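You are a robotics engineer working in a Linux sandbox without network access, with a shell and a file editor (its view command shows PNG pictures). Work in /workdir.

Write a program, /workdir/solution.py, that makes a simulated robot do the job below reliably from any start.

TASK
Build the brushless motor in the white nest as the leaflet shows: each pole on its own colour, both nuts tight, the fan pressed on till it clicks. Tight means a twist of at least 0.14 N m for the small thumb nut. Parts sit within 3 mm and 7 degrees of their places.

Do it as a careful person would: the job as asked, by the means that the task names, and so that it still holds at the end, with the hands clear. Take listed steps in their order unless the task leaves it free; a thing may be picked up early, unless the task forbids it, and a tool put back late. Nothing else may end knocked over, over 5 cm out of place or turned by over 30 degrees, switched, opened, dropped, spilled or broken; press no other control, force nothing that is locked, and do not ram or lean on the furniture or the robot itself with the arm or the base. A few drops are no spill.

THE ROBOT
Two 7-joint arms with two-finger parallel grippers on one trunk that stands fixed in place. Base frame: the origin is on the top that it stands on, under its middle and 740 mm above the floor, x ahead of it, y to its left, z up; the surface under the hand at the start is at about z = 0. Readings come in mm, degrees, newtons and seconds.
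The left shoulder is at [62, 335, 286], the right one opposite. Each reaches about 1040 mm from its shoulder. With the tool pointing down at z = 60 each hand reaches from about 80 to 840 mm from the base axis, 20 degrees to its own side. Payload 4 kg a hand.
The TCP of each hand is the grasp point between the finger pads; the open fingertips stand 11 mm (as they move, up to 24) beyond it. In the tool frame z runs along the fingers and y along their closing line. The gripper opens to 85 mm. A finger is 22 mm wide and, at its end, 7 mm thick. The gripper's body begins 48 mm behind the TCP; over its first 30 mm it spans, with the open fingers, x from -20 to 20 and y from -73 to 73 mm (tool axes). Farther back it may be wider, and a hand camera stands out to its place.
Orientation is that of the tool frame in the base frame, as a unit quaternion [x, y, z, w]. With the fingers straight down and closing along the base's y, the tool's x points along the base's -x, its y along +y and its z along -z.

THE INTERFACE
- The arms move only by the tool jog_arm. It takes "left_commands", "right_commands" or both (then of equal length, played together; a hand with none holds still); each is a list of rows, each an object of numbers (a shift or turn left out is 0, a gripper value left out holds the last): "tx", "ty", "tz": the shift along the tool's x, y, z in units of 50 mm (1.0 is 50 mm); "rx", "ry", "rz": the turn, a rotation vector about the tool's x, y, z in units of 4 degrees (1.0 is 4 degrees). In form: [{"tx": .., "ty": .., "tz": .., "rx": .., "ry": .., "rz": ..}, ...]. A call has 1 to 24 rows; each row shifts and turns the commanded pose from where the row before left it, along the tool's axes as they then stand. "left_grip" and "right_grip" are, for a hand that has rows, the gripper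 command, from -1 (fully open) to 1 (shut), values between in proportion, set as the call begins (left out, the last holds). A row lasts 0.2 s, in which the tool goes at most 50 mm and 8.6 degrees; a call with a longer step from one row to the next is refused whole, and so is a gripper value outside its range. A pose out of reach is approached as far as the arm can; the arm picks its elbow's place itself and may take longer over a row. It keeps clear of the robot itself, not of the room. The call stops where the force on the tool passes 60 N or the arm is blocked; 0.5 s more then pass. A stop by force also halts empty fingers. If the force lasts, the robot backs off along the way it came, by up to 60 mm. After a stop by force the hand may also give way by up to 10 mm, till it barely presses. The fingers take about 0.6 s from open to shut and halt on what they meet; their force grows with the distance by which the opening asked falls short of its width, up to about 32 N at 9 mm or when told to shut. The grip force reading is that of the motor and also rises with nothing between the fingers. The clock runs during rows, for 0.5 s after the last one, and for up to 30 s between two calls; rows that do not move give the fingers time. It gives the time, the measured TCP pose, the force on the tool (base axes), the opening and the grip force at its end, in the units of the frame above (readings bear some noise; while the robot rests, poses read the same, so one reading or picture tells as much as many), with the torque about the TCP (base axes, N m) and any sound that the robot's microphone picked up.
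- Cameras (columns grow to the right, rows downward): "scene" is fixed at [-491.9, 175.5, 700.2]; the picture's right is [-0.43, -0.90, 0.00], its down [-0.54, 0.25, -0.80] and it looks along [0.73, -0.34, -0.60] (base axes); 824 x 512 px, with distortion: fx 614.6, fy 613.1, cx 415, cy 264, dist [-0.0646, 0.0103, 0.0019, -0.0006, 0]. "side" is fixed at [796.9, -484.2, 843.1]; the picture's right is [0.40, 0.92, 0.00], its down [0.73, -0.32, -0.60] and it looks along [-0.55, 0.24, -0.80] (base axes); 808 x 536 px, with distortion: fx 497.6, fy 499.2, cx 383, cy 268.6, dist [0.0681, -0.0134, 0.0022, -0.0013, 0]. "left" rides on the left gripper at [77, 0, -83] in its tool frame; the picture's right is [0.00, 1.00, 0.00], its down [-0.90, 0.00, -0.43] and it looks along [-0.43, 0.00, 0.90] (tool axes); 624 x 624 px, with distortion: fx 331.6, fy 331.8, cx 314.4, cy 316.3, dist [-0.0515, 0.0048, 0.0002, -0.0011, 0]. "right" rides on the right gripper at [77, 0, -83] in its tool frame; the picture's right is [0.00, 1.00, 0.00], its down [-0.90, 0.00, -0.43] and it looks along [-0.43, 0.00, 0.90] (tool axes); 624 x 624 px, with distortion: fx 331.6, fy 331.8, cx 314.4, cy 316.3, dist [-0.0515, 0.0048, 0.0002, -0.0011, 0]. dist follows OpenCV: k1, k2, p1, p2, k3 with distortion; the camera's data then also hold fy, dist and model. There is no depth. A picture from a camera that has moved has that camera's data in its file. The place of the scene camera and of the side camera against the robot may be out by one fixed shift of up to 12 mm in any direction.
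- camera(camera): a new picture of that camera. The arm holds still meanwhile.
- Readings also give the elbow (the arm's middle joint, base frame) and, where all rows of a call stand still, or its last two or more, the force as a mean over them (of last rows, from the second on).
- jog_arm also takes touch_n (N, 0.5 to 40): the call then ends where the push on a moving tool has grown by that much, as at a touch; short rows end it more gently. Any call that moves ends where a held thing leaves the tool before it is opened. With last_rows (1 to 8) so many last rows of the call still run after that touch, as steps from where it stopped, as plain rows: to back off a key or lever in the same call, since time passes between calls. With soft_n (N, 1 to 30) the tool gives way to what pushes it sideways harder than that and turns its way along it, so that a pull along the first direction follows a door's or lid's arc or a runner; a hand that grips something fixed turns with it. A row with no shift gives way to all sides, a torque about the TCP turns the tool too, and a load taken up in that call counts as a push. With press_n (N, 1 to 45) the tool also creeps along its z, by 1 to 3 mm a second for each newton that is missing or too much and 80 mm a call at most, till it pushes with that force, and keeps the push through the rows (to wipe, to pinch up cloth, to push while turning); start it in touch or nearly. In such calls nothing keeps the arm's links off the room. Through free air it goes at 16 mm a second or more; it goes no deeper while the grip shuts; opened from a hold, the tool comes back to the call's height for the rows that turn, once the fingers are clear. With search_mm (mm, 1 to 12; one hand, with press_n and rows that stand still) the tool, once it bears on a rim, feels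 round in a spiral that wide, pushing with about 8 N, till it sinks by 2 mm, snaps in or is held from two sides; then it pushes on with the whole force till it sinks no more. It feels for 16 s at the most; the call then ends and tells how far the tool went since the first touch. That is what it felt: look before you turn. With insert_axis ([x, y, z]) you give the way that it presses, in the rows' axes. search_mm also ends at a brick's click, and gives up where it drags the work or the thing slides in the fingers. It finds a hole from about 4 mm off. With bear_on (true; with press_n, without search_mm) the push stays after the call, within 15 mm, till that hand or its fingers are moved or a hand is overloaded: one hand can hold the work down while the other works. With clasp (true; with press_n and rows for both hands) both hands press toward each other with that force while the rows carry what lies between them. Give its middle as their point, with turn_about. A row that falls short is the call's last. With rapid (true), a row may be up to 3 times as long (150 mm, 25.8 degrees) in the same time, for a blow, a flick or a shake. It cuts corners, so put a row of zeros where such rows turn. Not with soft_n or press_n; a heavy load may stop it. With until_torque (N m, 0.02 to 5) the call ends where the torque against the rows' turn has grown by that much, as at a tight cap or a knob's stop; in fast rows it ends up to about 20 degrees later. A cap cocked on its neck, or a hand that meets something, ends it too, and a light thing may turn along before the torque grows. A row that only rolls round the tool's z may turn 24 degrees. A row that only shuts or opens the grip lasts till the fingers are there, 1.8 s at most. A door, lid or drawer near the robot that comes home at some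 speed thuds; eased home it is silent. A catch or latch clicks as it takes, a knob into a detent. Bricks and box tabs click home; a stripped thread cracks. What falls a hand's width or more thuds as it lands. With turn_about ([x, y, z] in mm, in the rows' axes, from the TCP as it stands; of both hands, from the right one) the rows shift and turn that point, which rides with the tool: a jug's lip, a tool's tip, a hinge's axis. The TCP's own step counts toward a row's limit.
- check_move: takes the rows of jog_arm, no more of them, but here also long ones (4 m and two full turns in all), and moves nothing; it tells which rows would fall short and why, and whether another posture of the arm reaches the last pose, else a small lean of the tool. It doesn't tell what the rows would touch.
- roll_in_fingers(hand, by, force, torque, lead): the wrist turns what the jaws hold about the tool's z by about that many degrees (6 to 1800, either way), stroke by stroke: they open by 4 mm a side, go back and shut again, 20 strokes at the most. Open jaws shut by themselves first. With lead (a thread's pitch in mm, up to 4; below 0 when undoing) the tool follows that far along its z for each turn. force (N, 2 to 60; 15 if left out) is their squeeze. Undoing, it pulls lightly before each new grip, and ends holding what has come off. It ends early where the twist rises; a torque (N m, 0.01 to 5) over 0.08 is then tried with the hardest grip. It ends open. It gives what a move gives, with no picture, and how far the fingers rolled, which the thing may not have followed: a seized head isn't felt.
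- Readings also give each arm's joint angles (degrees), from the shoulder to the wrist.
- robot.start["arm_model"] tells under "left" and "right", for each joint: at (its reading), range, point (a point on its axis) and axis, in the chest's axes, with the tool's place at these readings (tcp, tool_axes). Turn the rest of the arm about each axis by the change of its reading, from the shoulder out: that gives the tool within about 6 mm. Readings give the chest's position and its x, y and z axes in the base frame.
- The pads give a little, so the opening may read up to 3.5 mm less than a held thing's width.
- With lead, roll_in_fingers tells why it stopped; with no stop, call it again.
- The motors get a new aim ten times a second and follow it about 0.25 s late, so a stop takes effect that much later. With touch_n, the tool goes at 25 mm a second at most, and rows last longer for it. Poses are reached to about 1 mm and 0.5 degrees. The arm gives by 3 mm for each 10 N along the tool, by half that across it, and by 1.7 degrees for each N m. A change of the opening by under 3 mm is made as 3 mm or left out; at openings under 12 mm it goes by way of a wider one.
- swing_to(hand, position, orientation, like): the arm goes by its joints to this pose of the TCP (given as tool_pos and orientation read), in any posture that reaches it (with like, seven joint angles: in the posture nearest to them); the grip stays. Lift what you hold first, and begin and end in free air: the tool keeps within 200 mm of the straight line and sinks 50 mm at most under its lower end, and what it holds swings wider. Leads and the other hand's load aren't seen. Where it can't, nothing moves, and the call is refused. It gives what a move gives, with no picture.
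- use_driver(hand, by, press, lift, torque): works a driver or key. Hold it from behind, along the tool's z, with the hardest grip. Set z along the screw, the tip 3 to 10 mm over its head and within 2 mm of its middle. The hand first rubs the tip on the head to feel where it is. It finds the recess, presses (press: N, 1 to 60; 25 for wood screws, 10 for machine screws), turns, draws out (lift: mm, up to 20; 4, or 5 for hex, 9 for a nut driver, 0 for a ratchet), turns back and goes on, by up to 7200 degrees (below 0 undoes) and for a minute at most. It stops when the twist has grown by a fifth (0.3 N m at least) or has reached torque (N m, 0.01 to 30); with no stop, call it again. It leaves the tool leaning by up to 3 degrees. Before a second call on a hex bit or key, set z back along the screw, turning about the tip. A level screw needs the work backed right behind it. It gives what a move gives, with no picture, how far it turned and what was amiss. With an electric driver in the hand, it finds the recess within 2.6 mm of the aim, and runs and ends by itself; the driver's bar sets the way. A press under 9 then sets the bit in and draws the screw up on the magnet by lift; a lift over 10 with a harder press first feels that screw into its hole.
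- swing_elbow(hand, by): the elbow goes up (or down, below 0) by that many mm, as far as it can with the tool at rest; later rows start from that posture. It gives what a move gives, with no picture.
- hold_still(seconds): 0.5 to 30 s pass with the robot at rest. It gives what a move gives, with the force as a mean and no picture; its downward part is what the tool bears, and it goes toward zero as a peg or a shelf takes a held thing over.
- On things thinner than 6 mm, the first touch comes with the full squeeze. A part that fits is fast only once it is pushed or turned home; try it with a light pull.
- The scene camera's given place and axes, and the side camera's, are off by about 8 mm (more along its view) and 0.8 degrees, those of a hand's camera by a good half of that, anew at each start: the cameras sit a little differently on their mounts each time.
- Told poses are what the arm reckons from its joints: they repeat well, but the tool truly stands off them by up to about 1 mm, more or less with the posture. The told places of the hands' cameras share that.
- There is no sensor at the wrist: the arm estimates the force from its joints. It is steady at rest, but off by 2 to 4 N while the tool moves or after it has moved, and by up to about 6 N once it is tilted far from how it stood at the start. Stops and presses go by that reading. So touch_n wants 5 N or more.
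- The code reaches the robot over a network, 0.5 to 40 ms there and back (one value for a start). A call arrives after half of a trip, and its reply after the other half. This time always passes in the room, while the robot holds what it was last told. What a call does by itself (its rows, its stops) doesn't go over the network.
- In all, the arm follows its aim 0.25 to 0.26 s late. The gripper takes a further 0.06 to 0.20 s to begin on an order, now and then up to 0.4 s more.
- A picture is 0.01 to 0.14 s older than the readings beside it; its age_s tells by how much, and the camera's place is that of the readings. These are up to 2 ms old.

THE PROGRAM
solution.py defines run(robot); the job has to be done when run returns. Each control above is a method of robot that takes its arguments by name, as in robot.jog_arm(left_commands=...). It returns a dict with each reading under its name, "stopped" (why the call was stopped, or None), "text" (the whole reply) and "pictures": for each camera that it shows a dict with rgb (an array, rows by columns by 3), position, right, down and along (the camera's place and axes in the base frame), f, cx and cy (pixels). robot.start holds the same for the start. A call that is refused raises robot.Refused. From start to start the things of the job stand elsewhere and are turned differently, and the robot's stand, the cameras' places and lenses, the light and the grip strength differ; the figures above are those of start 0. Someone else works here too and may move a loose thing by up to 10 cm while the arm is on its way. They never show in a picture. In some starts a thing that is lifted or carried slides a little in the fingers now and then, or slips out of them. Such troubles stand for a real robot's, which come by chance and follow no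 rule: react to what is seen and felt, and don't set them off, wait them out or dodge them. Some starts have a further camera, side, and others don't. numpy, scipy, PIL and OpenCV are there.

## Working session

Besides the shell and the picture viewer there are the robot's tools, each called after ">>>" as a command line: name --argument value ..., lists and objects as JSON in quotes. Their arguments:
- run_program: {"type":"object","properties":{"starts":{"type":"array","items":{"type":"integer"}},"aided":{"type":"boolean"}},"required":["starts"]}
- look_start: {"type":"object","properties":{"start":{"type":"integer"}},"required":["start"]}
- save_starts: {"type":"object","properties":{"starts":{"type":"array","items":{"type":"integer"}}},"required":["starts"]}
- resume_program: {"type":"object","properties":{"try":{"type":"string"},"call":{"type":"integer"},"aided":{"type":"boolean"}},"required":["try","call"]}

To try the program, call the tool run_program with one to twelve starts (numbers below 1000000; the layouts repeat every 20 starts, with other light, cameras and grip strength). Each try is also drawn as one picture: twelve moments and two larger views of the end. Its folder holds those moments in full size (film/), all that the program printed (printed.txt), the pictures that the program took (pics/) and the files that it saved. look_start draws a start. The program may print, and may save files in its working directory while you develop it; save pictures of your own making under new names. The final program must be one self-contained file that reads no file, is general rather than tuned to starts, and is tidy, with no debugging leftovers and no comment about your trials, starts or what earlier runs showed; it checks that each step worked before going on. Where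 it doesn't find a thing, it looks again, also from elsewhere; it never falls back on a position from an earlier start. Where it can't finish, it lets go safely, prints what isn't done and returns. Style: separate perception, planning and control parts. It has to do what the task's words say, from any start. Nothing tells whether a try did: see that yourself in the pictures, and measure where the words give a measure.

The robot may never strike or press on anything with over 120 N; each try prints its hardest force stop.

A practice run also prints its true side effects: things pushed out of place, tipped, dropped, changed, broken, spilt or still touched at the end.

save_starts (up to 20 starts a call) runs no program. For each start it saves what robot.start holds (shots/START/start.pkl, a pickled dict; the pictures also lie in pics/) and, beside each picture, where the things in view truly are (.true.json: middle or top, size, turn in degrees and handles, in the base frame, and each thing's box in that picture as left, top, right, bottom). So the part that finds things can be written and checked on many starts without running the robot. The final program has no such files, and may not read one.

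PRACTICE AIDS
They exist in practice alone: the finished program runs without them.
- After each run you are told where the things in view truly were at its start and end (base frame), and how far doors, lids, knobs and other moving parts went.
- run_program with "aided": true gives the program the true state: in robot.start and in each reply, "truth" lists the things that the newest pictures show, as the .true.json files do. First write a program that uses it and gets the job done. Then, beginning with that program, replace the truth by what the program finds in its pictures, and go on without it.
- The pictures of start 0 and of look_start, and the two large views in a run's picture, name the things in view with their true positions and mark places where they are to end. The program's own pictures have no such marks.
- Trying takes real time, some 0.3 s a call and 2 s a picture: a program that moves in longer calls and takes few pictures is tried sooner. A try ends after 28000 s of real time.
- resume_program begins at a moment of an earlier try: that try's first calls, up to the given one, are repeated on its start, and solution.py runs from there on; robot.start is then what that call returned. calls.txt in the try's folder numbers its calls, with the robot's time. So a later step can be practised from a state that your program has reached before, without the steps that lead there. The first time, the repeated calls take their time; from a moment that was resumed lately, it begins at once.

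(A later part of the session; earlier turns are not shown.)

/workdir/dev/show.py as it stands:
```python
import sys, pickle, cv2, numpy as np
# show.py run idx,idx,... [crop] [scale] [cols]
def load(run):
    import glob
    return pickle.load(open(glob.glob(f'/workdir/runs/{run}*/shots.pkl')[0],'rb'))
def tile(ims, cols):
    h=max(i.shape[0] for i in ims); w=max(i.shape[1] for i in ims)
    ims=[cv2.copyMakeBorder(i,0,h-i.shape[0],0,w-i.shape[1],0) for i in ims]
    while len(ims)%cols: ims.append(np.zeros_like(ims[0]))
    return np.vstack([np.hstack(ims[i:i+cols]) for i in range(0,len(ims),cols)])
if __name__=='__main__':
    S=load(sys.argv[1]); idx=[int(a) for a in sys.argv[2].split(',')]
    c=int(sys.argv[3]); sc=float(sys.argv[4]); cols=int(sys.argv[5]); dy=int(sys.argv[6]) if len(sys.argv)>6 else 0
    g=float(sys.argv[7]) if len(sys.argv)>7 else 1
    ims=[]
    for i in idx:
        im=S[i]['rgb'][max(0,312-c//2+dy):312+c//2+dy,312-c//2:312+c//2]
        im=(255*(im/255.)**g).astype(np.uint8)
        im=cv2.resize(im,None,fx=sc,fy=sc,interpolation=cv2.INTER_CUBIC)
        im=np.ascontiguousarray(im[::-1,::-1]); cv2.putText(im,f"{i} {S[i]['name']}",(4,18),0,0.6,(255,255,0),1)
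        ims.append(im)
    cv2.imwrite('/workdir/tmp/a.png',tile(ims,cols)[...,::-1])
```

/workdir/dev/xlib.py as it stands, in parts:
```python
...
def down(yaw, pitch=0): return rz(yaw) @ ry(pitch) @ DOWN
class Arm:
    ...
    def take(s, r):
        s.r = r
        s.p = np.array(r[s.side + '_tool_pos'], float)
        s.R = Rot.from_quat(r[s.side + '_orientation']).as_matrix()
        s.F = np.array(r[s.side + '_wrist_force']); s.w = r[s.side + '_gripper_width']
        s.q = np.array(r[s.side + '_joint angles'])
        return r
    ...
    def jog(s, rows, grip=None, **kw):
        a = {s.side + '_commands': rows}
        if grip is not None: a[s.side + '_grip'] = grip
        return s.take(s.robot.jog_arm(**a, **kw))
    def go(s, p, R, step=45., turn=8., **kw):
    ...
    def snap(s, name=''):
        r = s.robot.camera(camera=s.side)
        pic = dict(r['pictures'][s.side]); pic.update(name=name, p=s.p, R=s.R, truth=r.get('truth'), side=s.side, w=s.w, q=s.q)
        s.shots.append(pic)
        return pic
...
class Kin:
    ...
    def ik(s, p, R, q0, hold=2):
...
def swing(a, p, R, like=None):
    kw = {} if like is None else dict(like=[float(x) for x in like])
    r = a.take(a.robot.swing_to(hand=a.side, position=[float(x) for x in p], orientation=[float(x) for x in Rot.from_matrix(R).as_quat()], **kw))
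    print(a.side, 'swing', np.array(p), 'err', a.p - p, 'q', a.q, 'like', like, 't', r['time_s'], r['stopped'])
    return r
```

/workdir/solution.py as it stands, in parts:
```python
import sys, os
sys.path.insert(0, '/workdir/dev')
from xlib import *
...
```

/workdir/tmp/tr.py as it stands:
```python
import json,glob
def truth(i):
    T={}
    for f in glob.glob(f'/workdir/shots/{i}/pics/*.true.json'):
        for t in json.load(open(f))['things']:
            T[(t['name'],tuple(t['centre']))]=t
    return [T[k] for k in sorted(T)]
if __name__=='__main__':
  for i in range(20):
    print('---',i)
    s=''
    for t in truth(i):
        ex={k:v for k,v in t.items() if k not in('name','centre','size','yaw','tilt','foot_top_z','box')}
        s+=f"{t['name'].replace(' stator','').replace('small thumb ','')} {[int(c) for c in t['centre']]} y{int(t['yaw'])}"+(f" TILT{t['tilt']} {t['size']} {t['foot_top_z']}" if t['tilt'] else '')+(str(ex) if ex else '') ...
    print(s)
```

```bash
cd /workdir; cut -c1-200 runs/005*/printed.txt | head -14; python3 dev/show.py 005 0,1,2,3,4,5,6,7,12 160 3.6 3 0 0.7
```

```text
left swing [330. 250. 300.] err [ 0.3  0.3 -0.3] q [ 21.1  -2.5   4.6 110.5   0.3  72.   73.7] like [ 16.21  -2.41   0.   110.3   -0.    72.1   73.79] t 6.0 None
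right go [ 400. -130.  150.] err [-0.2 -0.3 -0.4] rot [0. 0. 0.] F [ 0.4  0.2 -0.6] w 85.3 q [ 18.7  24.1 -15.5 109.5   8.4  47.5 141.3] t 7.5
right go [ 437.39 -129.     57.18] err [-0.49  0.6   0.32] rot [-0.02 -0.07 -0.11] F [ 0.7 -0.5  0.4] w 85.3 q [ 12.5  51.3 -16.   84.    2.2  68.8 153.7] t 8.8
right go [ 407.08 -129.     78.65] err [ 0.02 -0.4  -0.45] rot [ 0.1  -0.02  0.12] F [-0.1  1.5 -1. ] w 85.3 q [ 32.2  28.5  -2.7 121.8  18.5  22.7 128.8] t 10.4
right go [ 404.   -141.35   77.3 ] err [-0.1   0.65 -0.3 ] rot [-0.16  0.16  0.08] F [-0.6  0.7 -0.5] w 85.3 q [ 39.7  31.1  15.3 115.7 -14.   34.7  74.9] t 13.3
right go [ 401.21 -130.3    78.65] err [ 1.09 -0.1   0.15] rot [ 0.27 -0.17 -0.19] F [-0.1 -0.5 -0.2] w 85.3 q [ 52.9  40.   35.5 104.7 -26.2  55.   20.8] t 15.8
right go [ 401.11 -127.95   78.65] err [-0.91 -0.35  0.15] rot [-0.11 -0.12  0.12] F [0.9 0.5 0.8] w 85.3 q [ 53.7  40.5  43.6 108.7 -40.3  56.6  -8.1] t 17.5
right go [ 300. -130.  150.] err [-0.2 -0.1 -0.4] rot [-0.08  0.24 -0.16] F [-0.3  1.  -0.4] w 85.3 q [ 59.9  14.3  24.4 125.1  -8.7  41.8  60.5] t 20.9
right go [ 247.   -142.48   28.19] err [16.4   3.78 39.11] rot [ 7.83 -0.27  0.11] F [0.3 1.4 0. ] w 85.3 q [  4.9  26.5 -27.  144.8 -49.    4.6 109.9] t 22.6
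right go [ 247.   -113.89   52.12] err [0.7  0.69 0.08] rot [-0.13  0.06 -0.17] F [-0.4 -1.6  0.4] w 85.3 q [ 80.7  35.3  32.  125.2 -14.5  36.7  50.9] t 24.7
right go [ 242.18 -109.85   52.12] err [-0.28 -0.75 -0.62] rot [0.32 0.38 0.35] F [ 0.9 -0.4  0.6] w 85.3 q [ 72.6  38.4  43.  125.6 -42.6  48.6  11.7] t 27.4
right go [189.   -25.48  29.19] err [  9.5  -13.62   5.21] rot [ 5.7  -5.01 13.2 ] F [ 0.3  0.3 -0.4] w 85.3 q [ 12.2  53.6 -63.2 144.9 -67.1 -38.6  89.4] t 31.0
right go [189.     3.11  53.12] err [-1.5  -0.91 -0.22] rot [-0.13 -0.28 -0.29] F [-1.3  0.6  0.2] w 85.3 q [  35.7   57.6  -62.1  107.5 -127.4  -69.7  147.8] t 33.2
right go [190.    59.52  29.19] err [1.2  1.08 0.21] rot [-0.07  0.1  -0.06] F [ 1.4  1.2 -1.2] w 85.3 q [ 23.   57.  -59.8 134.9 -61.9 -37.7  97.7] t 35.2
```

View /workdir/tmp/a.png

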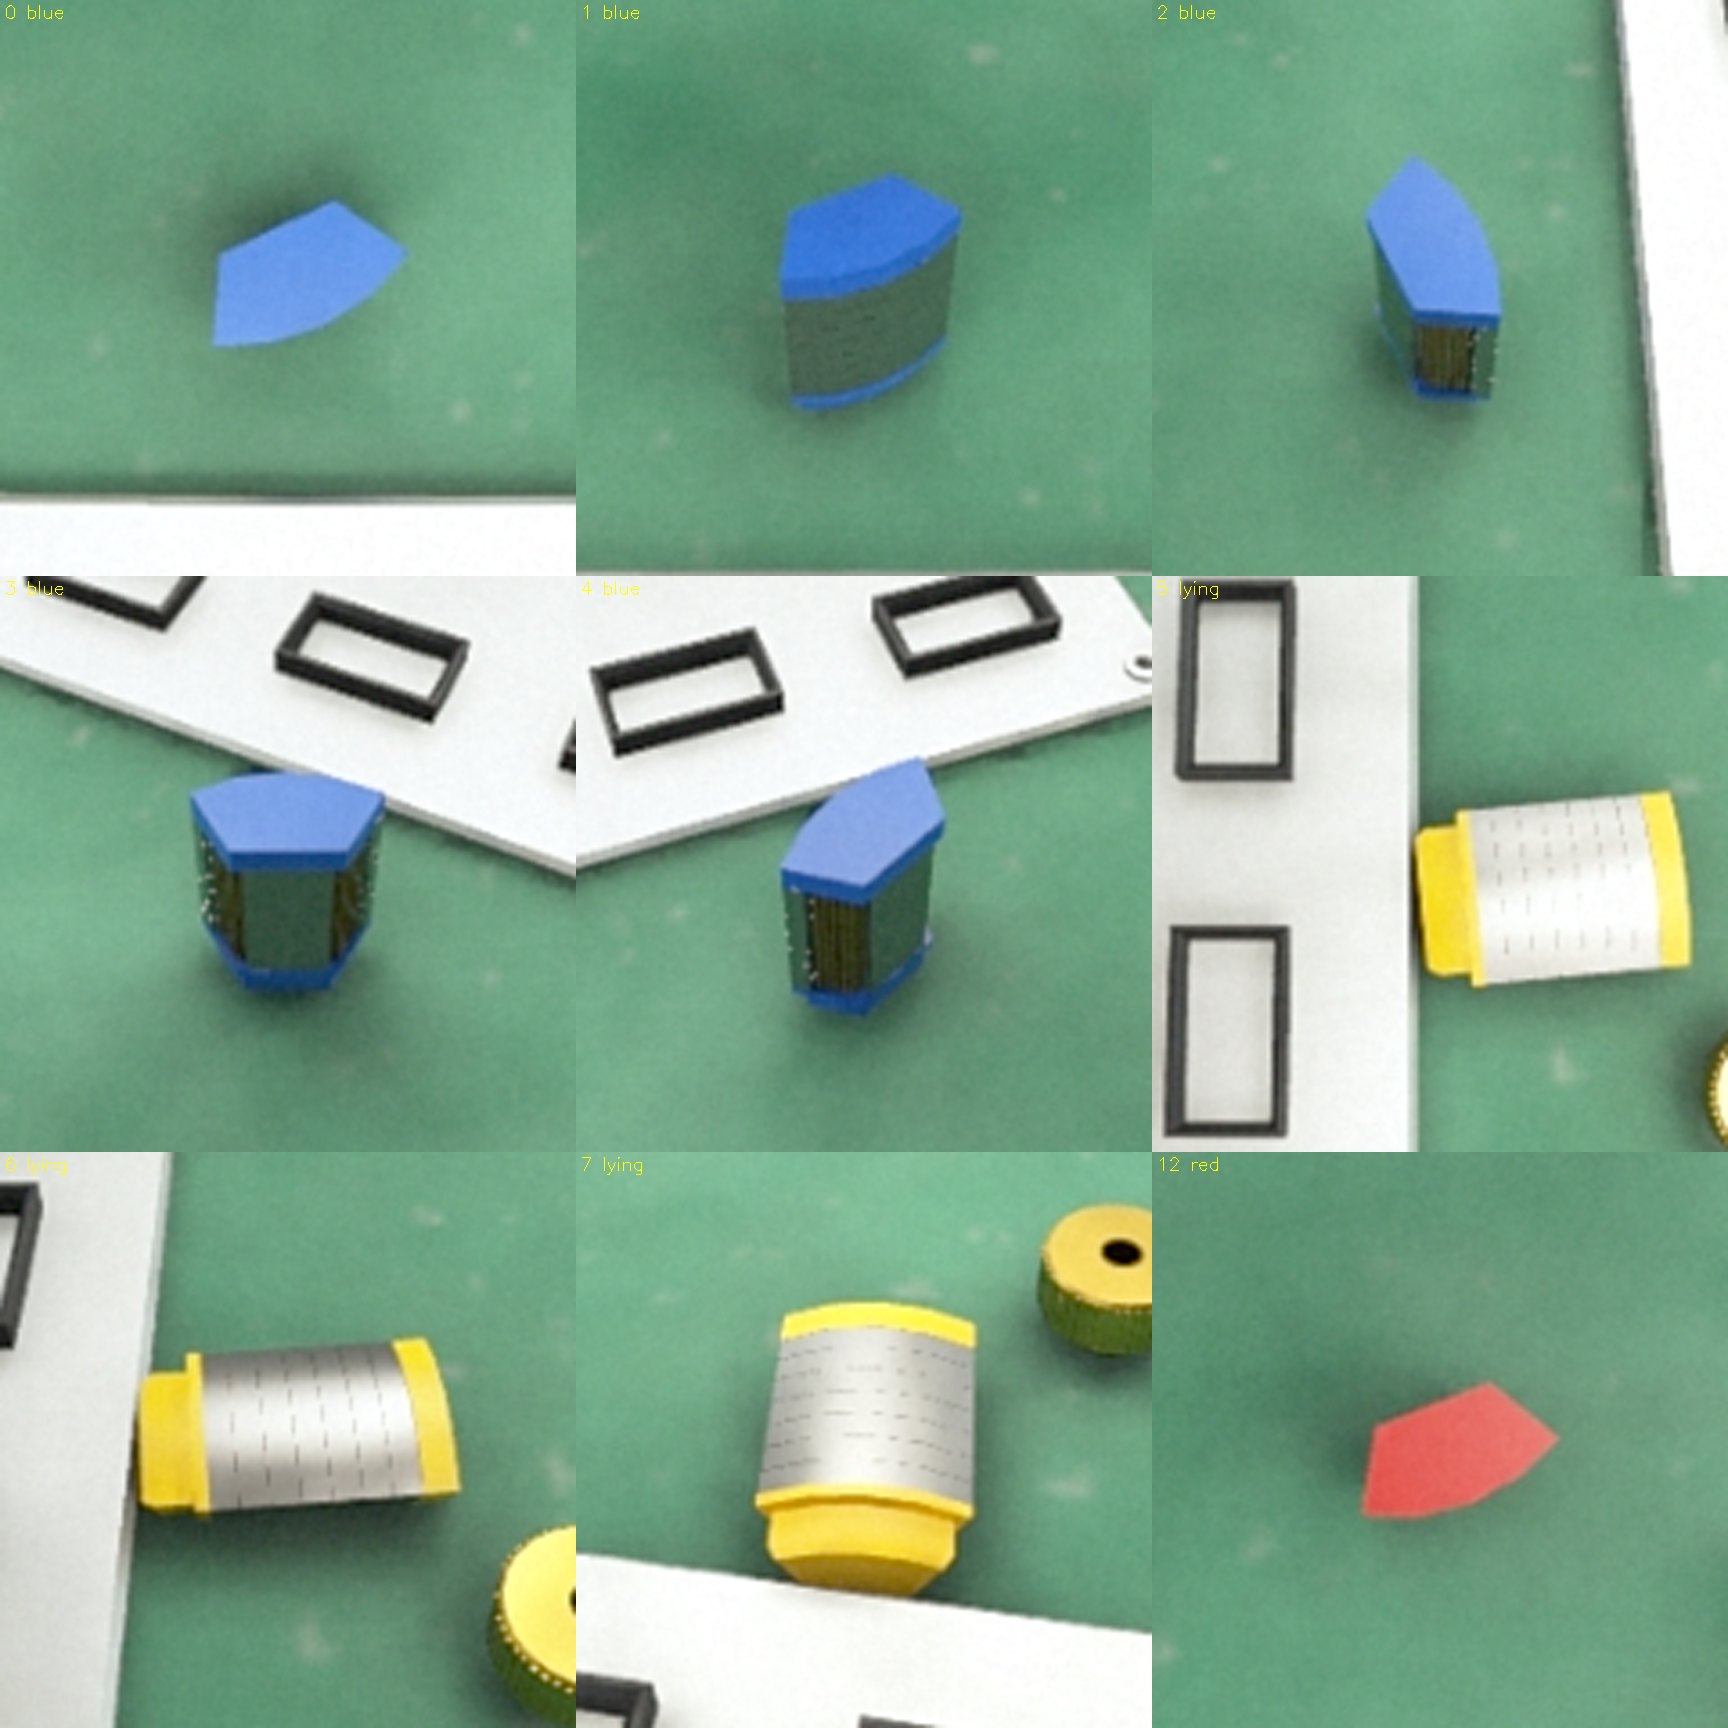

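```bash
cd /workdir; python3 dev/show.py 005 8,9,10,11,14,15,16,17 170 2.6 4 0 0.8; cp tmp/a.png tmp/b.png; python3 - <<'E'
import sys; sys.path.insert(0,'/workdir/dev'); sys.path.insert(0,'/workdir/tmp')
import pickle, cv2, numpy as np, json
from show import tile
ims=[]
for i in range(20):
    s=pickle.load(open(f'/workdir/shots/{i}/start.pkl','rb'))
    for name in ('connection ring','front flange'):
        best=None
        for c in ('left','right','side','scene'):
            for t in json.load(open(f'/workdir/shots/{i}/pics/000_{c}.true.json'))['things']:
                if t['name']==name:
                    b=t['box']; h,w=s['pictures'][c]['rgb'].shape[:2]
                    if min(b[0],b[1])<3 or b[2]>w-3 or b[3]>h-3: continue
                    a=min(b[2]-b[0],b[3]-b[1])
                    if best is None or a>best[0]: best=(a,c,b)
        a,c,b=best
        m=max(b[2]-b[0],b[3]-b[1])+6
        im=cv2.getRectSubPix(s['pictures'][c]['rgb'],(m,m),((b[0]+b[2])/2,(b[1]+b[3])/2))
        im=cv2.resize(im,(170,170),interpolation=cv2.INTER_CUBIC); cv2.putText(im,f'{i}{c[0]}',(2,14),0,0.5,(255,255,0),1); ims.append(im)
cv2.imwrite('/workdir/tmp/a.png',tile(ims,10)[...,::-1])
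E
```

```text
Traceback (most recent call last):
  File "<stdin>", line 12, in <module>
KeyError: 'box'
```

View /workdir/tmp/b.png

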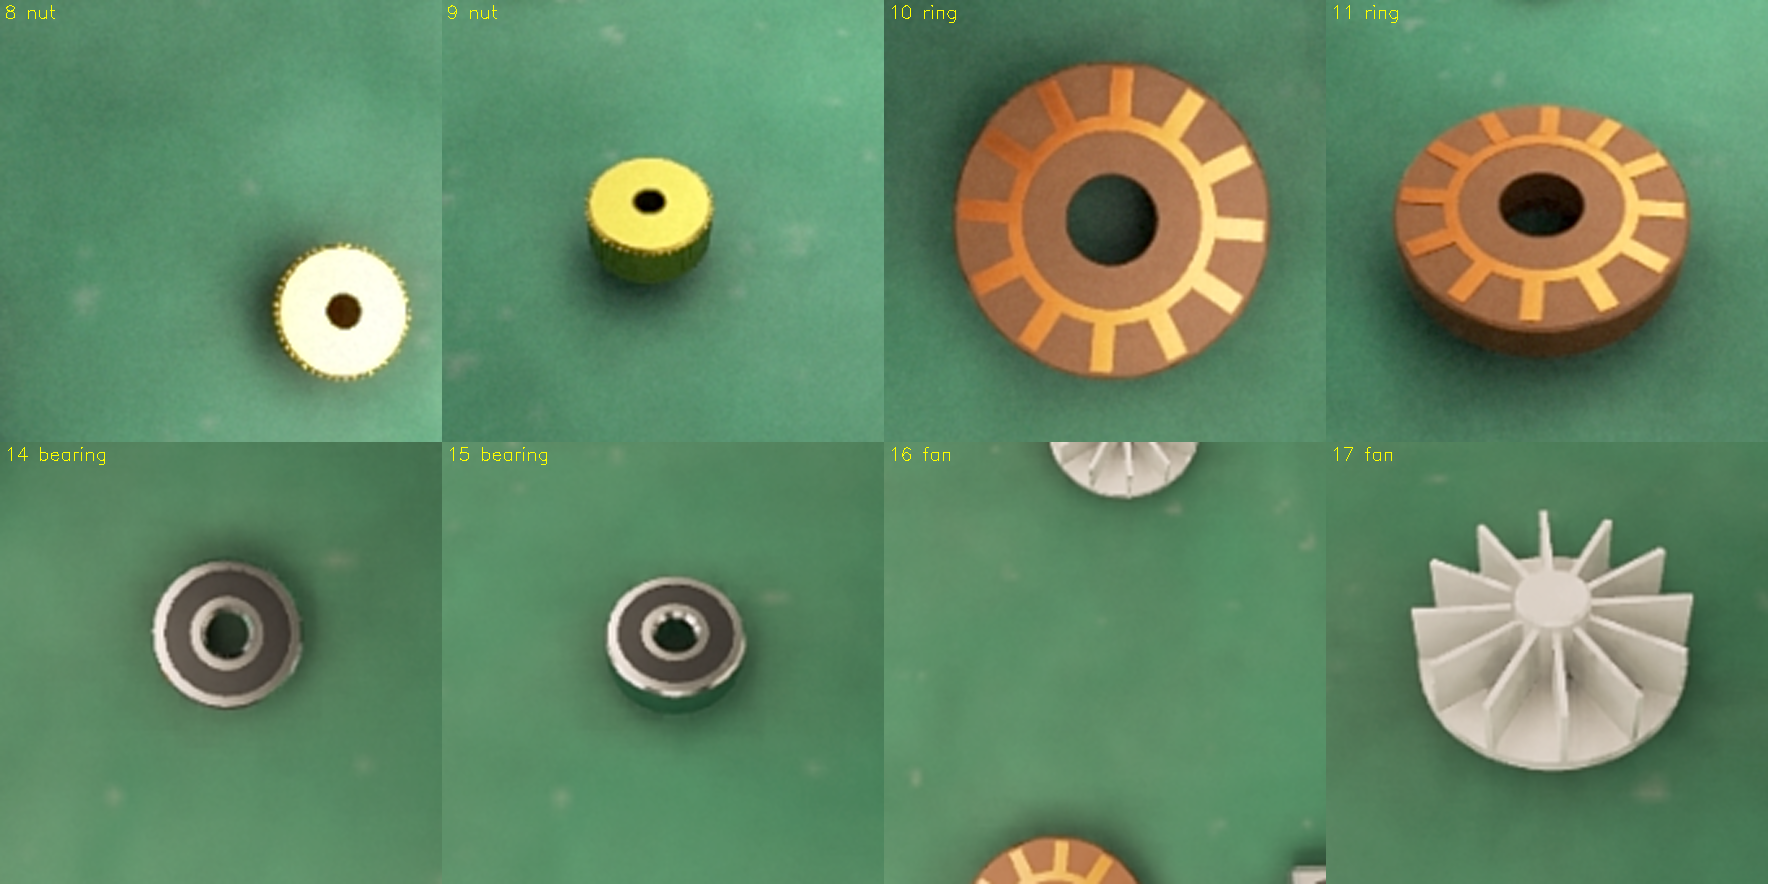

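View /workdir/tmp/a.png

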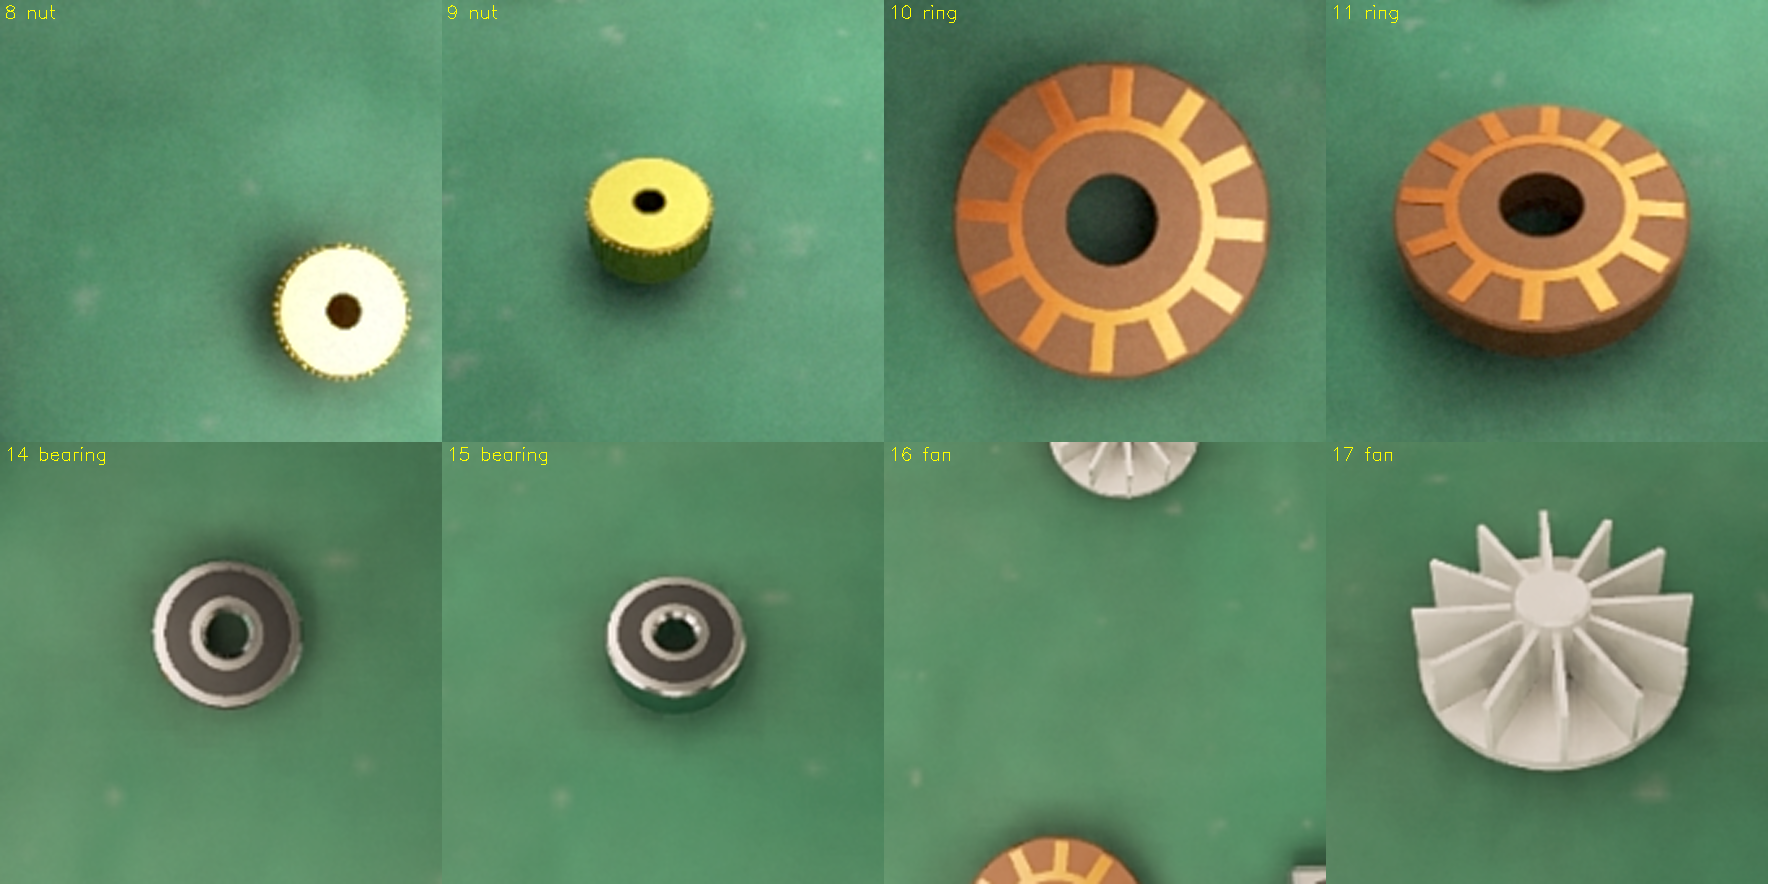

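```bash
cd /workdir; python3 - <<'E'
import sys; sys.path.insert(0,'/workdir/dev'); sys.path.insert(0,'/workdir/tmp')
import pickle, cv2, numpy as np, json
from show import tile
ims=[]
for i in range(20):
    s=pickle.load(open(f'/workdir/shots/{i}/start.pkl','rb'))
    for name in ('connection ring','front flange'):
        best=None
        for c in ('left','right','side','scene'):
            for t in json.load(open(f'/workdir/shots/{i}/pics/000_{c}.true.json'))['things']:
                if t['name']==name and 'box' in t:
                    b=t['box']; h,w=s['pictures'][c]['rgb'].shape[:2]
                    if min(b[0],b[1])<3 or b[2]>w-3 or b[3]>h-3: continue
                    a=min(b[2]-b[0],b[3]-b[1])
                    if best is None or a>best[0]: best=(a,c,b)
        if best is None: ims.append(np.zeros((150,150,3),np.uint8)); continue
        a,c,b=best
        m=max(b[2]-b[0],b[3]-b[1])+6
        im=cv2.getRectSubPix(s['pictures'][c]['rgb'],(m,m),((b[0]+b[2])/2,(b[1]+b[3])/2))
        im=cv2.resize(im,(150,150),interpolation=cv2.INTER_CUBIC); cv2.putText(im,f'{i}{c[0]}',(2,14),0,0.5,(255,255,0),1); ims.append(im)
cv2.imwrite('/workdir/tmp/a.png',tile(ims,10)[...,::-1])
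E
```

```text
(no output)
```

View /workdir/tmp/a.png

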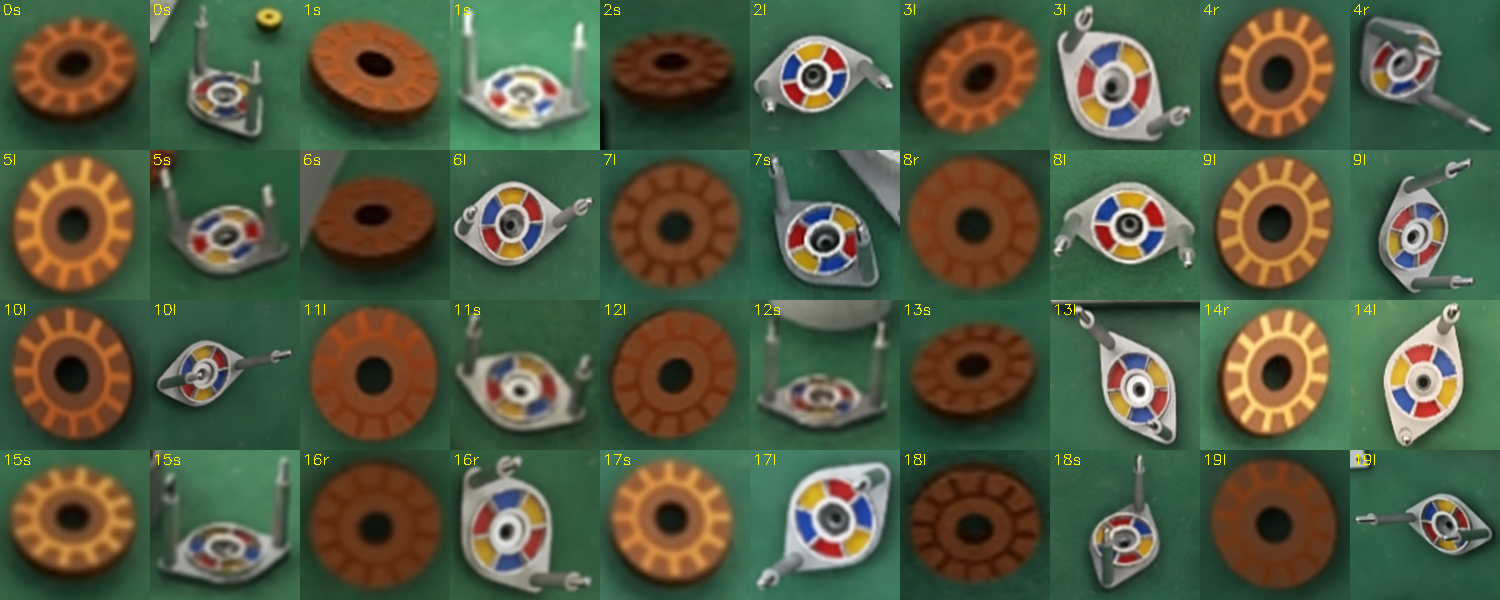

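```bash
cd /workdir; cat >> dev/xlib.py <<'E'
def canon(k, side, p, R):
    sg = 1 if side == 'left' else -1
    az = np.degrees(np.arctan2(p[1] - sg * 330, p[0] - 60))
    yaw = np.degrees(np.arctan2(-R[1, 0], -R[0, 0]))
    q7 = (sg * (180 + az - yaw) + 180) % 360 - 180
    return k.ik(np.array(p, float), R, [-sg * az, 30, 0, 100, 0, 50, q7])
def grip_for(w): return float(np.clip(1 - w / 42.5, -1, 1))
E
cat > solution.py <<'E'
import sys, os
sys.path.insert(0, '/workdir/dev')
from xlib import *
def run(robot):
    t0 = time.time()
    A = {s: Arm(robot, s) for s in ('left', 'right')}
    K = {s: Kin(robot.start, s) for s in A}
    def sw(s, p, R): swing(A[s], np.array(p, float), R, canon(K[s], s, p, R))
    sw('right', [350, -330, 300], down(180))
    for s in ('left', 'right'):
        a = A[s]
        sg = 1 if s == 'left' else -1
        sw(s, [280, 60, 250], down(180))
        for yaw in (0, 60, 120, 180, 240):
            sw(s, [280, 60, 130], down(sg * yaw if s == 'left' else -yaw + 10)); a.snap('nest')
        sw(s, [280, 60, 130], down(180))
        a.go([280, 60, 70], down(180)); a.snap('nest')
        for g in (-0.5, 0, 0.5, 0.75, 1):
            r = a.jog([{}] * 4, grip=g); print(g, a.w, r[s + '_grasp_force']); a.snap('fing')
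        a.go([280, 60, 200], down(180)); a.snap('nest')
        a.go([310, 100, 130], down(180, 20)); a.snap('nest')
        a.go([250, 20, 130], down(180, -20)); a.snap('nest')
        if s == 'left':
            a.go([400, -50, 150], down(180)); a.go([400, -50, 35], down(180))
            for g in (1, 0.5, 0, -0.5, -1):
                a.jog([{}] * 4, grip=g)
                a.go([450, -50, 30], down(180))
                r = a.jog([{'tz': 0.02}] * 24, touch_n=6); print(r['text'][:300] if g == 1 else '', r['stopped'])
                print('touch', g, a.w, a.p, a.F, r['time_s'])
                r = a.take(robot.hold_still(seconds=0.5)); print('   ', a.p, a.F)
                a.go([450, -50, 35], down(180))
            a.go([400, -50, 250], down(180))
            sw(s, [330, 250, 250], down(180))
        print('wall', time.time() - t0)
    pickle.dump(A['left'].shots + A['right'].shots, open('shots.pkl', 'wb'))
E
```

```text
(no output)
```

>>> run_program --starts '[14]' --aided true

```text
start 14: the program ran to its end; ended at 151 s after 90 calls; force stops 0; side effects: none; picture: runs/006_start14/film.png
truly, at the start (base frame, mm): front flange middle [375.0, 300.0, 36.0], turned -21.0 degrees; red stator pole middle [313.0, -338.0, 18.0], turned 81.0 degrees; yellow stator pole middle [420.0, 32.0, 18.0], turned -75.0 degrees; blue stator pole middle [277.0, -284.0, 18.0], turned 29.0 degrees; red stator pole middle [439.0, -225.0, 18.0], turned -102.0 degrees; yellow stator pole middle [247.0, -109.0, 6.0], turned 5.0 degrees; blue stator pole middle [404.0, -129.0, 18.0], turned -155.0 degrees; magnet rotor middle [395.0, 175.0, 56.0], turned -90.0 degrees; connection ring middle [190.0, 93.0, 6.0], turned -4.0 degrees; stator housing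 middle [365.0, 456.0, 24.0], turned -3.0 degrees; rear bearing middle [314.0, 181.0, 4.0], turned 28.0 degrees; rear flange middle [188.0, -247.0, 5.0], turned 1.0 degrees; small thumb nut middle [189.0, 8.0, 7.0], turned 4.0 degrees; small thumb nut middle [216.0, -82.0, 7.0], turned 51.0 degrees; cooling fan middle [208.0, 236.0, 8.0], turned 4.0 degrees; leaflet middle [638.0, 73.0, 133.0], turned -77.0 degrees
truly, at the end (base frame, mm): front flange middle [375.0, 300.0, 36.0], turned -21.0 degrees; red stator pole middle [313.0, -338.0, 18.0], turned 81.0 degrees; yellow stator pole middle [420.0, 32.0, 18.0], turned -75.0 degrees; blue stator pole middle [277.0, -284.0, 18.0], turned 29.0 degrees; red stator pole middle [439.0, -225.0, 18.0], turned -102.0 degrees; yellow stator pole middle [247.0, -109.0, 6.0], turned 5.0 degrees; blue stator pole middle [404.0, -129.0, 18.0], turned -155.0 degrees; magnet rotor middle [395.0, 175.0, 56.0], turned -90.0 degrees; connection ring middle [190.0, 93.0, 6.0], turned -4.0 degrees; stator housing middle [365.0, 456.0, 24.0], turned -3.0 degrees; rear bearing middle [314.0, 181.0, 4.0], turned 28.0 degrees; rear flange middle [188.0, -247.0, 5.0], turned 1.0 degrees; small thumb nut middle [189.0, 8.0, 7.0], turned 4.0 degrees; small thumb nut middle [216.0, -82.0, 7.0], turned 51.0 degrees; cooling fan middle [208.0, 236.0, 8.0], turned 4.0 degrees; leaflet middle [638.0, 73.0, 133.0], turned -77.0 degrees
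anded pose now lies on the row's line, as far along as the tool got
touch -1 84.8 [450.1 -50.2  10.8] [ 0.1 -0.8  1.3] 99.9
    [450.1 -50.2  10.8] [ 0.1 -0.9  1.3]
left go [450. -50.  35.] err [-0.6  0.5 -0.1] rot [0.46 0.11 0.23] F [ 0.9 -1.2  0.2] w 84.8 q [ 42.7  48.8  -2.3  85.4   2.   45.5 -45.4] t 101.6
left go [400. -50. 250.] err [ 0.  -2.   0.5] rot [-0.34  0.   -0.23] F [-0.7 -0.6  0.1] w 84.8 q [ 46.8  30.2  -2.4  76.4   1.4  73.6 -49.5] t 103.3
left swing [330. 250. 250.] err [-0.7  0.6  0.2] q [ 20.4   0.3   4.2 117.6   0.1  62.1 -16.6] like [ 16.21   0.47   0.   117.41  -0.    62.12 -16.21] t 105.8 None
wall 59.402400493621826
right swing [280.  60. 250.] err [-0.3  0.2 -0.3] q [ 60.1  21.8  -0.4  90.1   0.1  68.  -60.7] like [ 60.43  21.74   0.    90.12   0.    68.13 -60.42] t 109.5 None
right swing [280.  60. 130.] err [-0.3  0.1 -0.7] q [ 59.8  30.6  -1.  101.2   0.8  48.3 128.9] like [ 60.44  30.42   0.   101.28  -0.    48.3  129.56] t 119.8 None
right swing [280.  60. 130.] err [-0.3  0.3 -0.4] q [ 59.7  30.5  -1.  101.2   0.7  48.4  68.9] like [ 60.43  30.42   0.   101.28  -0.    48.3   69.57] t 123.6 None
right swing [280.  60. 130.] err [ 0.3  0.1 -0.1] q [ 60.2  30.4  -0.1 101.4  -0.2  48.1   9.7] like [ 60.42  30.41   0.   101.29  -0.    48.3    9.58] t 127.3 None
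right swing [280.  60. 130.] err [0.1 0.  0.2] q [ 60.4  30.4   0.1 101.2  -0.2  48.3 -50.2] like [ 60.43  30.4    0.   101.3   -0.    48.29 -50.42] t 131.0 None
right swing [280.  60. 130.] err [ 0.   0.1 -0.1] q [  61.    30.3    1.   101.5   -0.8   47.9 -109.6] like [  60.44   30.4     0.    101.31   -0.     48.29 -110.43] t 134.8 None
right swing [280.  60. 130.] err [-0.4  0.3 -0.3] q [ 60.1  30.5  -0.7 101.2   0.8  48.4 -61. ] like [ 60.43  30.4    0.   101.31  -0.    48.29 -60.42] t 138.0 None
right go [280.  60.  70.] err [ 0.   0.1 -0.5] rot [-0.23 -0.34  0.11] F [-0.4  0.2  0.6] w 85.3 q [ 59.6  36.5  -0.9 104.6   0.3  38.8 -60.7] t 138.9
-0.5 64.0 0.0
0 42.0 0.1
0.5 21.2 0.1
0.75 10.1 0.0
1 0.0 31.5
right go [280.  60. 200.] err [-0.1  0.2  0.2] rot [0.   0.   0.23] F [-0.8  0.9 -0.4] w 0.0 q [ 59.7  24.8  -1.   95.4   0.4  59.8 -61. ] t 148.2
right go [310. 100. 130.] err [ 0.8  0.2 -0.7] rot [ 0.06  0.04 -0.34] F [-0.1  1.1  0.6] w 0.0 q [ 78.2  32.8  10.2 101.7  20.5  40.6 -84.6] t 149.4
right go [250.  20. 130.] err [-1.6  0.1 -0.3] rot [-0.13  0.19 -0.09] F [ 1.8 -0.6  0.1] w 0.0 q [ 42.1  33.8 -11.5 100.5 -10.9  58.8 -45.6] t 151.2
wall 89.89191818237305
```

```bash
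cd /workdir; cut -c1-190 runs/006*/printed.txt | grep -v '^left go \[450' | head -70
```

```text
right swing [ 350. -330.  300.] err [ 0.4 -0.5  0.4] q [  7.4  -1.4   7.7 109.3   0.1  72.1   0.2] like [ -0.26  -1.27   0.   109.22   0.    72.04   0.26] t 7.7 None
left swing [280.  60. 250.] err [ 0.8 -0.1  0.1] q [ 51.4   9.4   1.  107.3  -0.2  63.5 -50.2] like [ 50.61   9.21   0.   107.56  -0.    63.24 -50.62] t 17.2 None
left swing [280.  60. 130.] err [-0.1 -0.1 -0.2] q [ 50.4  20.4  -0.4 119.6   0.2  40.  129.1] like [ 50.62  20.31   0.   119.68   0.    40.01 129.37] t 27.0 None
left swing [280.  60. 130.] err [-0.1  0.  -0.2] q [ 50.   20.5  -0.8 119.5   0.4  40.2  69.1] like [ 50.61  20.31   0.   119.68   0.    40.01  69.39] t 30.7 None
left swing [280.  60. 130.] err [ 0.3 -0.1  0.5] q [ 49.5  20.4  -1.3 119.6   0.6  40.1   8.9] like [ 50.6   20.3    0.   119.7    0.    40.     9.39] t 34.5 None
left swing [280.  60. 130.] err [-0.2  0.1  0. ] q [ 51.2  20.4   0.7 119.7  -0.4  40.  -50.3] like [ 50.61  20.29   0.   119.71   0.    39.99 -50.62] t 38.2 None
left swing [280.  60. 130.] err [ 0.1  0.2 -0.3] q [  51.4   20.3    1.1  119.9   -0.6   39.7 -109.9] like [  50.63   20.29    0.    119.71    0.     40.   -110.63] t 41.9 None
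left swing [280.  60. 130.] err [0.  0.  0.2] q [ 49.8  20.4  -0.9 119.5   0.4  40.2 -50.9] like [ 50.61  20.29   0.   119.71   0.    39.99 -50.62] t 45.7 None
left go [280.  60.  70.] err [-0.1  0.4 -0.6] rot [-0.11 -0.11 -0.  ] F [ 0.1 -1.5  1.3] w 85.3 q [ 50.   28.4  -0.7 123.4   0.6  28.4 -51.1] t 46.8
-0.5 64.5 0.1
0 42.4 0.1
0.5 21.2 0.1
0.75 10.5 0.1
1 0.0 29.8
left go [280.  60. 200.] err [ 1.5 -0.3 -0.7] rot [ 0.11 -0.11 -0.  ] F [-0.3 -0.2 -0.7] w 0.0 q [ 49.5  13.3  -0.9 113.2   0.1  53.6 -50.5] t 57.2
left go [310. 100. 130.] err [-1.3 -0.3  0.5] rot [-0.05 -0.08 -0.36] F [-1.7 -0.8  2. ] w 0.0 q [ 74.   15.5  19.5 134.4  30.7  22.6 -83.6] t 58.4
left go [250.  20. 130.] err [0.4 1.6 0.6] rot [ 0.11  0.19 -0.02] F [ 0.7  0.1 -0.4] w 0.0 q [ 38.2  30.7 -11.1 106.3 -10.9  57.2 -41.3] t 60.8
left go [400. -50. 150.] err [-0.9 -1.2 -1.1] rot [-0.34 -0.46  0.46] F [-1.1 -0.1  0.6] w 0.0 q [ 46.4  36.1  -3.   86.2   2.   58.2 -49.5] t 62.4
left go [400. -50.  35.] err [ 0.4 -0.8 -0.4] rot [ 0.11  0.23 -0.23] F [-0.4 -0.8  0. ] w 0.0 q [ 46.8  45.8  -2.1  92.7   2.4  41.3 -50.2] t 63.5
time_s: 68.4
left_tool_pos: [449.7, -50.0, 23.8]
left_orientation: [1.0, 0.001, -0.001, 0.002]
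left_wrist_force: [-0.7, 0.6, 0.4]
left_wrist_torque: [-0.09, -0.1, 0.19]
left_gripper_width: 0.0
left_grasp_force: 29.6
left_joint angles: [42.6, 50.1, -2.4, 85.1, 2.4, 44.7, -46.0]
left_elbow: [300.9, 11 stopped in row 11 (left hand): the force on the tool changed by as much as was asked; the commanded pose now lies on the row's line, as far along as the tool got
touch 1 0.0 [449.7 -50.   23.8] [-0.7  0.6  0.4] 68.4
    [449.8 -50.1  23.8] [-0.6  0.4  0.2]
 stopped in row 11 (left hand): the force on the tool changed by as much as was asked; the commanded pose now lies on the row's line, as far along as the tool got
touch 0.5 20.8 [450.8 -50.2  24. ] [ 0.  -0.1  1.4] 75.0
    [450.9 -50.4  24. ] [ 0.2 -0.4  1.5]
 stopped in row 13 (left hand): the force on the tool changed by as much as was asked; the commanded pose now lies on the row's line, as far along as the tool got
touch 0 42.8 [449.5 -49.9  22. ] [0.  0.9 1.4] 82.4
    [449.5 -50.   22.1] [0.1 0.9 1.1]
 stopped in row 18 (left hand): the force on the tool changed by as much as was asked; the commanded pose now lies on the row's line, as far along as the tool got
touch -0.5 64.0 [450.8 -50.1  17.9] [-0.4  1.   0.7] 90.5
    [450.9 -50.3  17.9] [-0.3  0.7  0.2]
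 stopped in row 24 (left hand): the force on the tool changed by as much as was asked; the commanded pose now lies on the row's line, as far along as the tool got
touch -1 84.8 [450.1 -50.2  10.8] [ 0.1 -0.8  1.3] 99.9
    [450.1 -50.2  10.8] [ 0.1 -0.9  1.3]
left go [400. -50. 250.] err [ 0.  -2.   0.5] rot [-0.34  0.   -0.23] F [-0.7 -0.6  0.1] w 84.8 q [ 46.8  30.2  -2.4  76.4   1.4  73.6 -49.5] t 103.3
left swing [330. 250. 250.] err [-0.7  0.6  0.2] q [ 20.4   0.3   4.2 117.6   0.1  62.1 -16.6] like [ 16.21   0.47   0.   117.41  -0.    62.12 -16.21] t 105.8 None
wall 59.402400493621826
right swing [280.  60. 250.] err [-0.3  0.2 -0.3] q [ 60.1  21.8  -0.4  90.1   0.1  68.  -60.7] like [ 60.43  21.74   0.    90.12   0.    68.13 -60.42] t 109.5 None
right swing [280.  60. 130.] err [-0.3  0.1 -0.7] q [ 59.8  30.6  -1.  101.2   0.8  48.3 128.9] like [ 60.44  30.42   0.   101.28  -0.    48.3  129.56] t 119.8 None
right swing [280.  60. 130.] err [-0.3  0.3 -0.4] q [ 59.7  30.5  -1.  101.2   0.7  48.4  68.9] like [ 60.43  30.42   0.   101.28  -0.    48.3   69.57] t 123.6 None
right swing [280.  60. 130.] err [ 0.3  0.1 -0.1] q [ 60.2  30.4  -0.1 101.4  -0.2  48.1   9.7] like [ 60.42  30.41   0.   101.29  -0.    48.3    9.58] t 127.3 None
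right swing [280.  60. 130.] err [0.1 0.  0.2] q [ 60.4  30.4   0.1 101.2  -0.2  48.3 -50.2] like [ 60.43  30.4    0.   101.3   -0.    48.29 -50.42] t 131.0 None
right swing [280.  60. 130.] err [ 0.   0.1 -0.1] q [  61.    30.3    1.   101.5   -0.8   47.9 -109.6] like [  60.44   30.4     0.    101.31   -0.     48.29 -110.43] t 134.8 None
right swing [280.  60. 130.] err [-0.4  0.3 -0.3] q [ 60.1  30.5  -0.7 101.2   0.8  48.4 -61. ] like [ 60.43  30.4    0.   101.31  -0.    48.29 -60.42] t 138.0 None
right go [280.  60.  70.] err [ 0.   0.1 -0.5] rot [-0.23 -0.34  0.11] F [-0.4  0.2  0.6] w 85.3 q [ 59.6  36.5  -0.9 104.6   0.3  38.8 -60.7] t 138.9
-0.5 64.0 0.0
0 42.0 0.1
0.5 21.2 0.1
0.75 10.1 0.0
1 0.0 31.5
right go [280.  60. 200.] err [-0.1  0.2  0.2] rot [0.   0.   0.23] F [-0.8  0.9 -0.4] w 0.0 q [ 59.7  24.8  -1.   95.4   0.4  59.8 -61. ] t 148.2
right go [310. 100. 130.] err [ 0.8  0.2 -0.7] rot [ 0.06  0.04 -0.34] F [-0.1  1.1  0.6] w 0.0 q [ 78.2  32.8  10.2 101.7  20.5  40.6 -84.6] t 149.4
right go [250.  20. 130.] err [-1.6  0.1 -0.3] rot [-0.13  0.19 -0.09] F [ 1.8 -0.6  0.1] w 0.0 q [ 42.1  33.8 -11.5 100.5 -10.9  58.8 -45.6] t 151.2
wall 89.89191818237305
```

```bash
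cd /workdir
python3 dev/show.py 006 0,2,5,6,8,10 624 0.95 3 0 0.7
```

```text
(no output)
```

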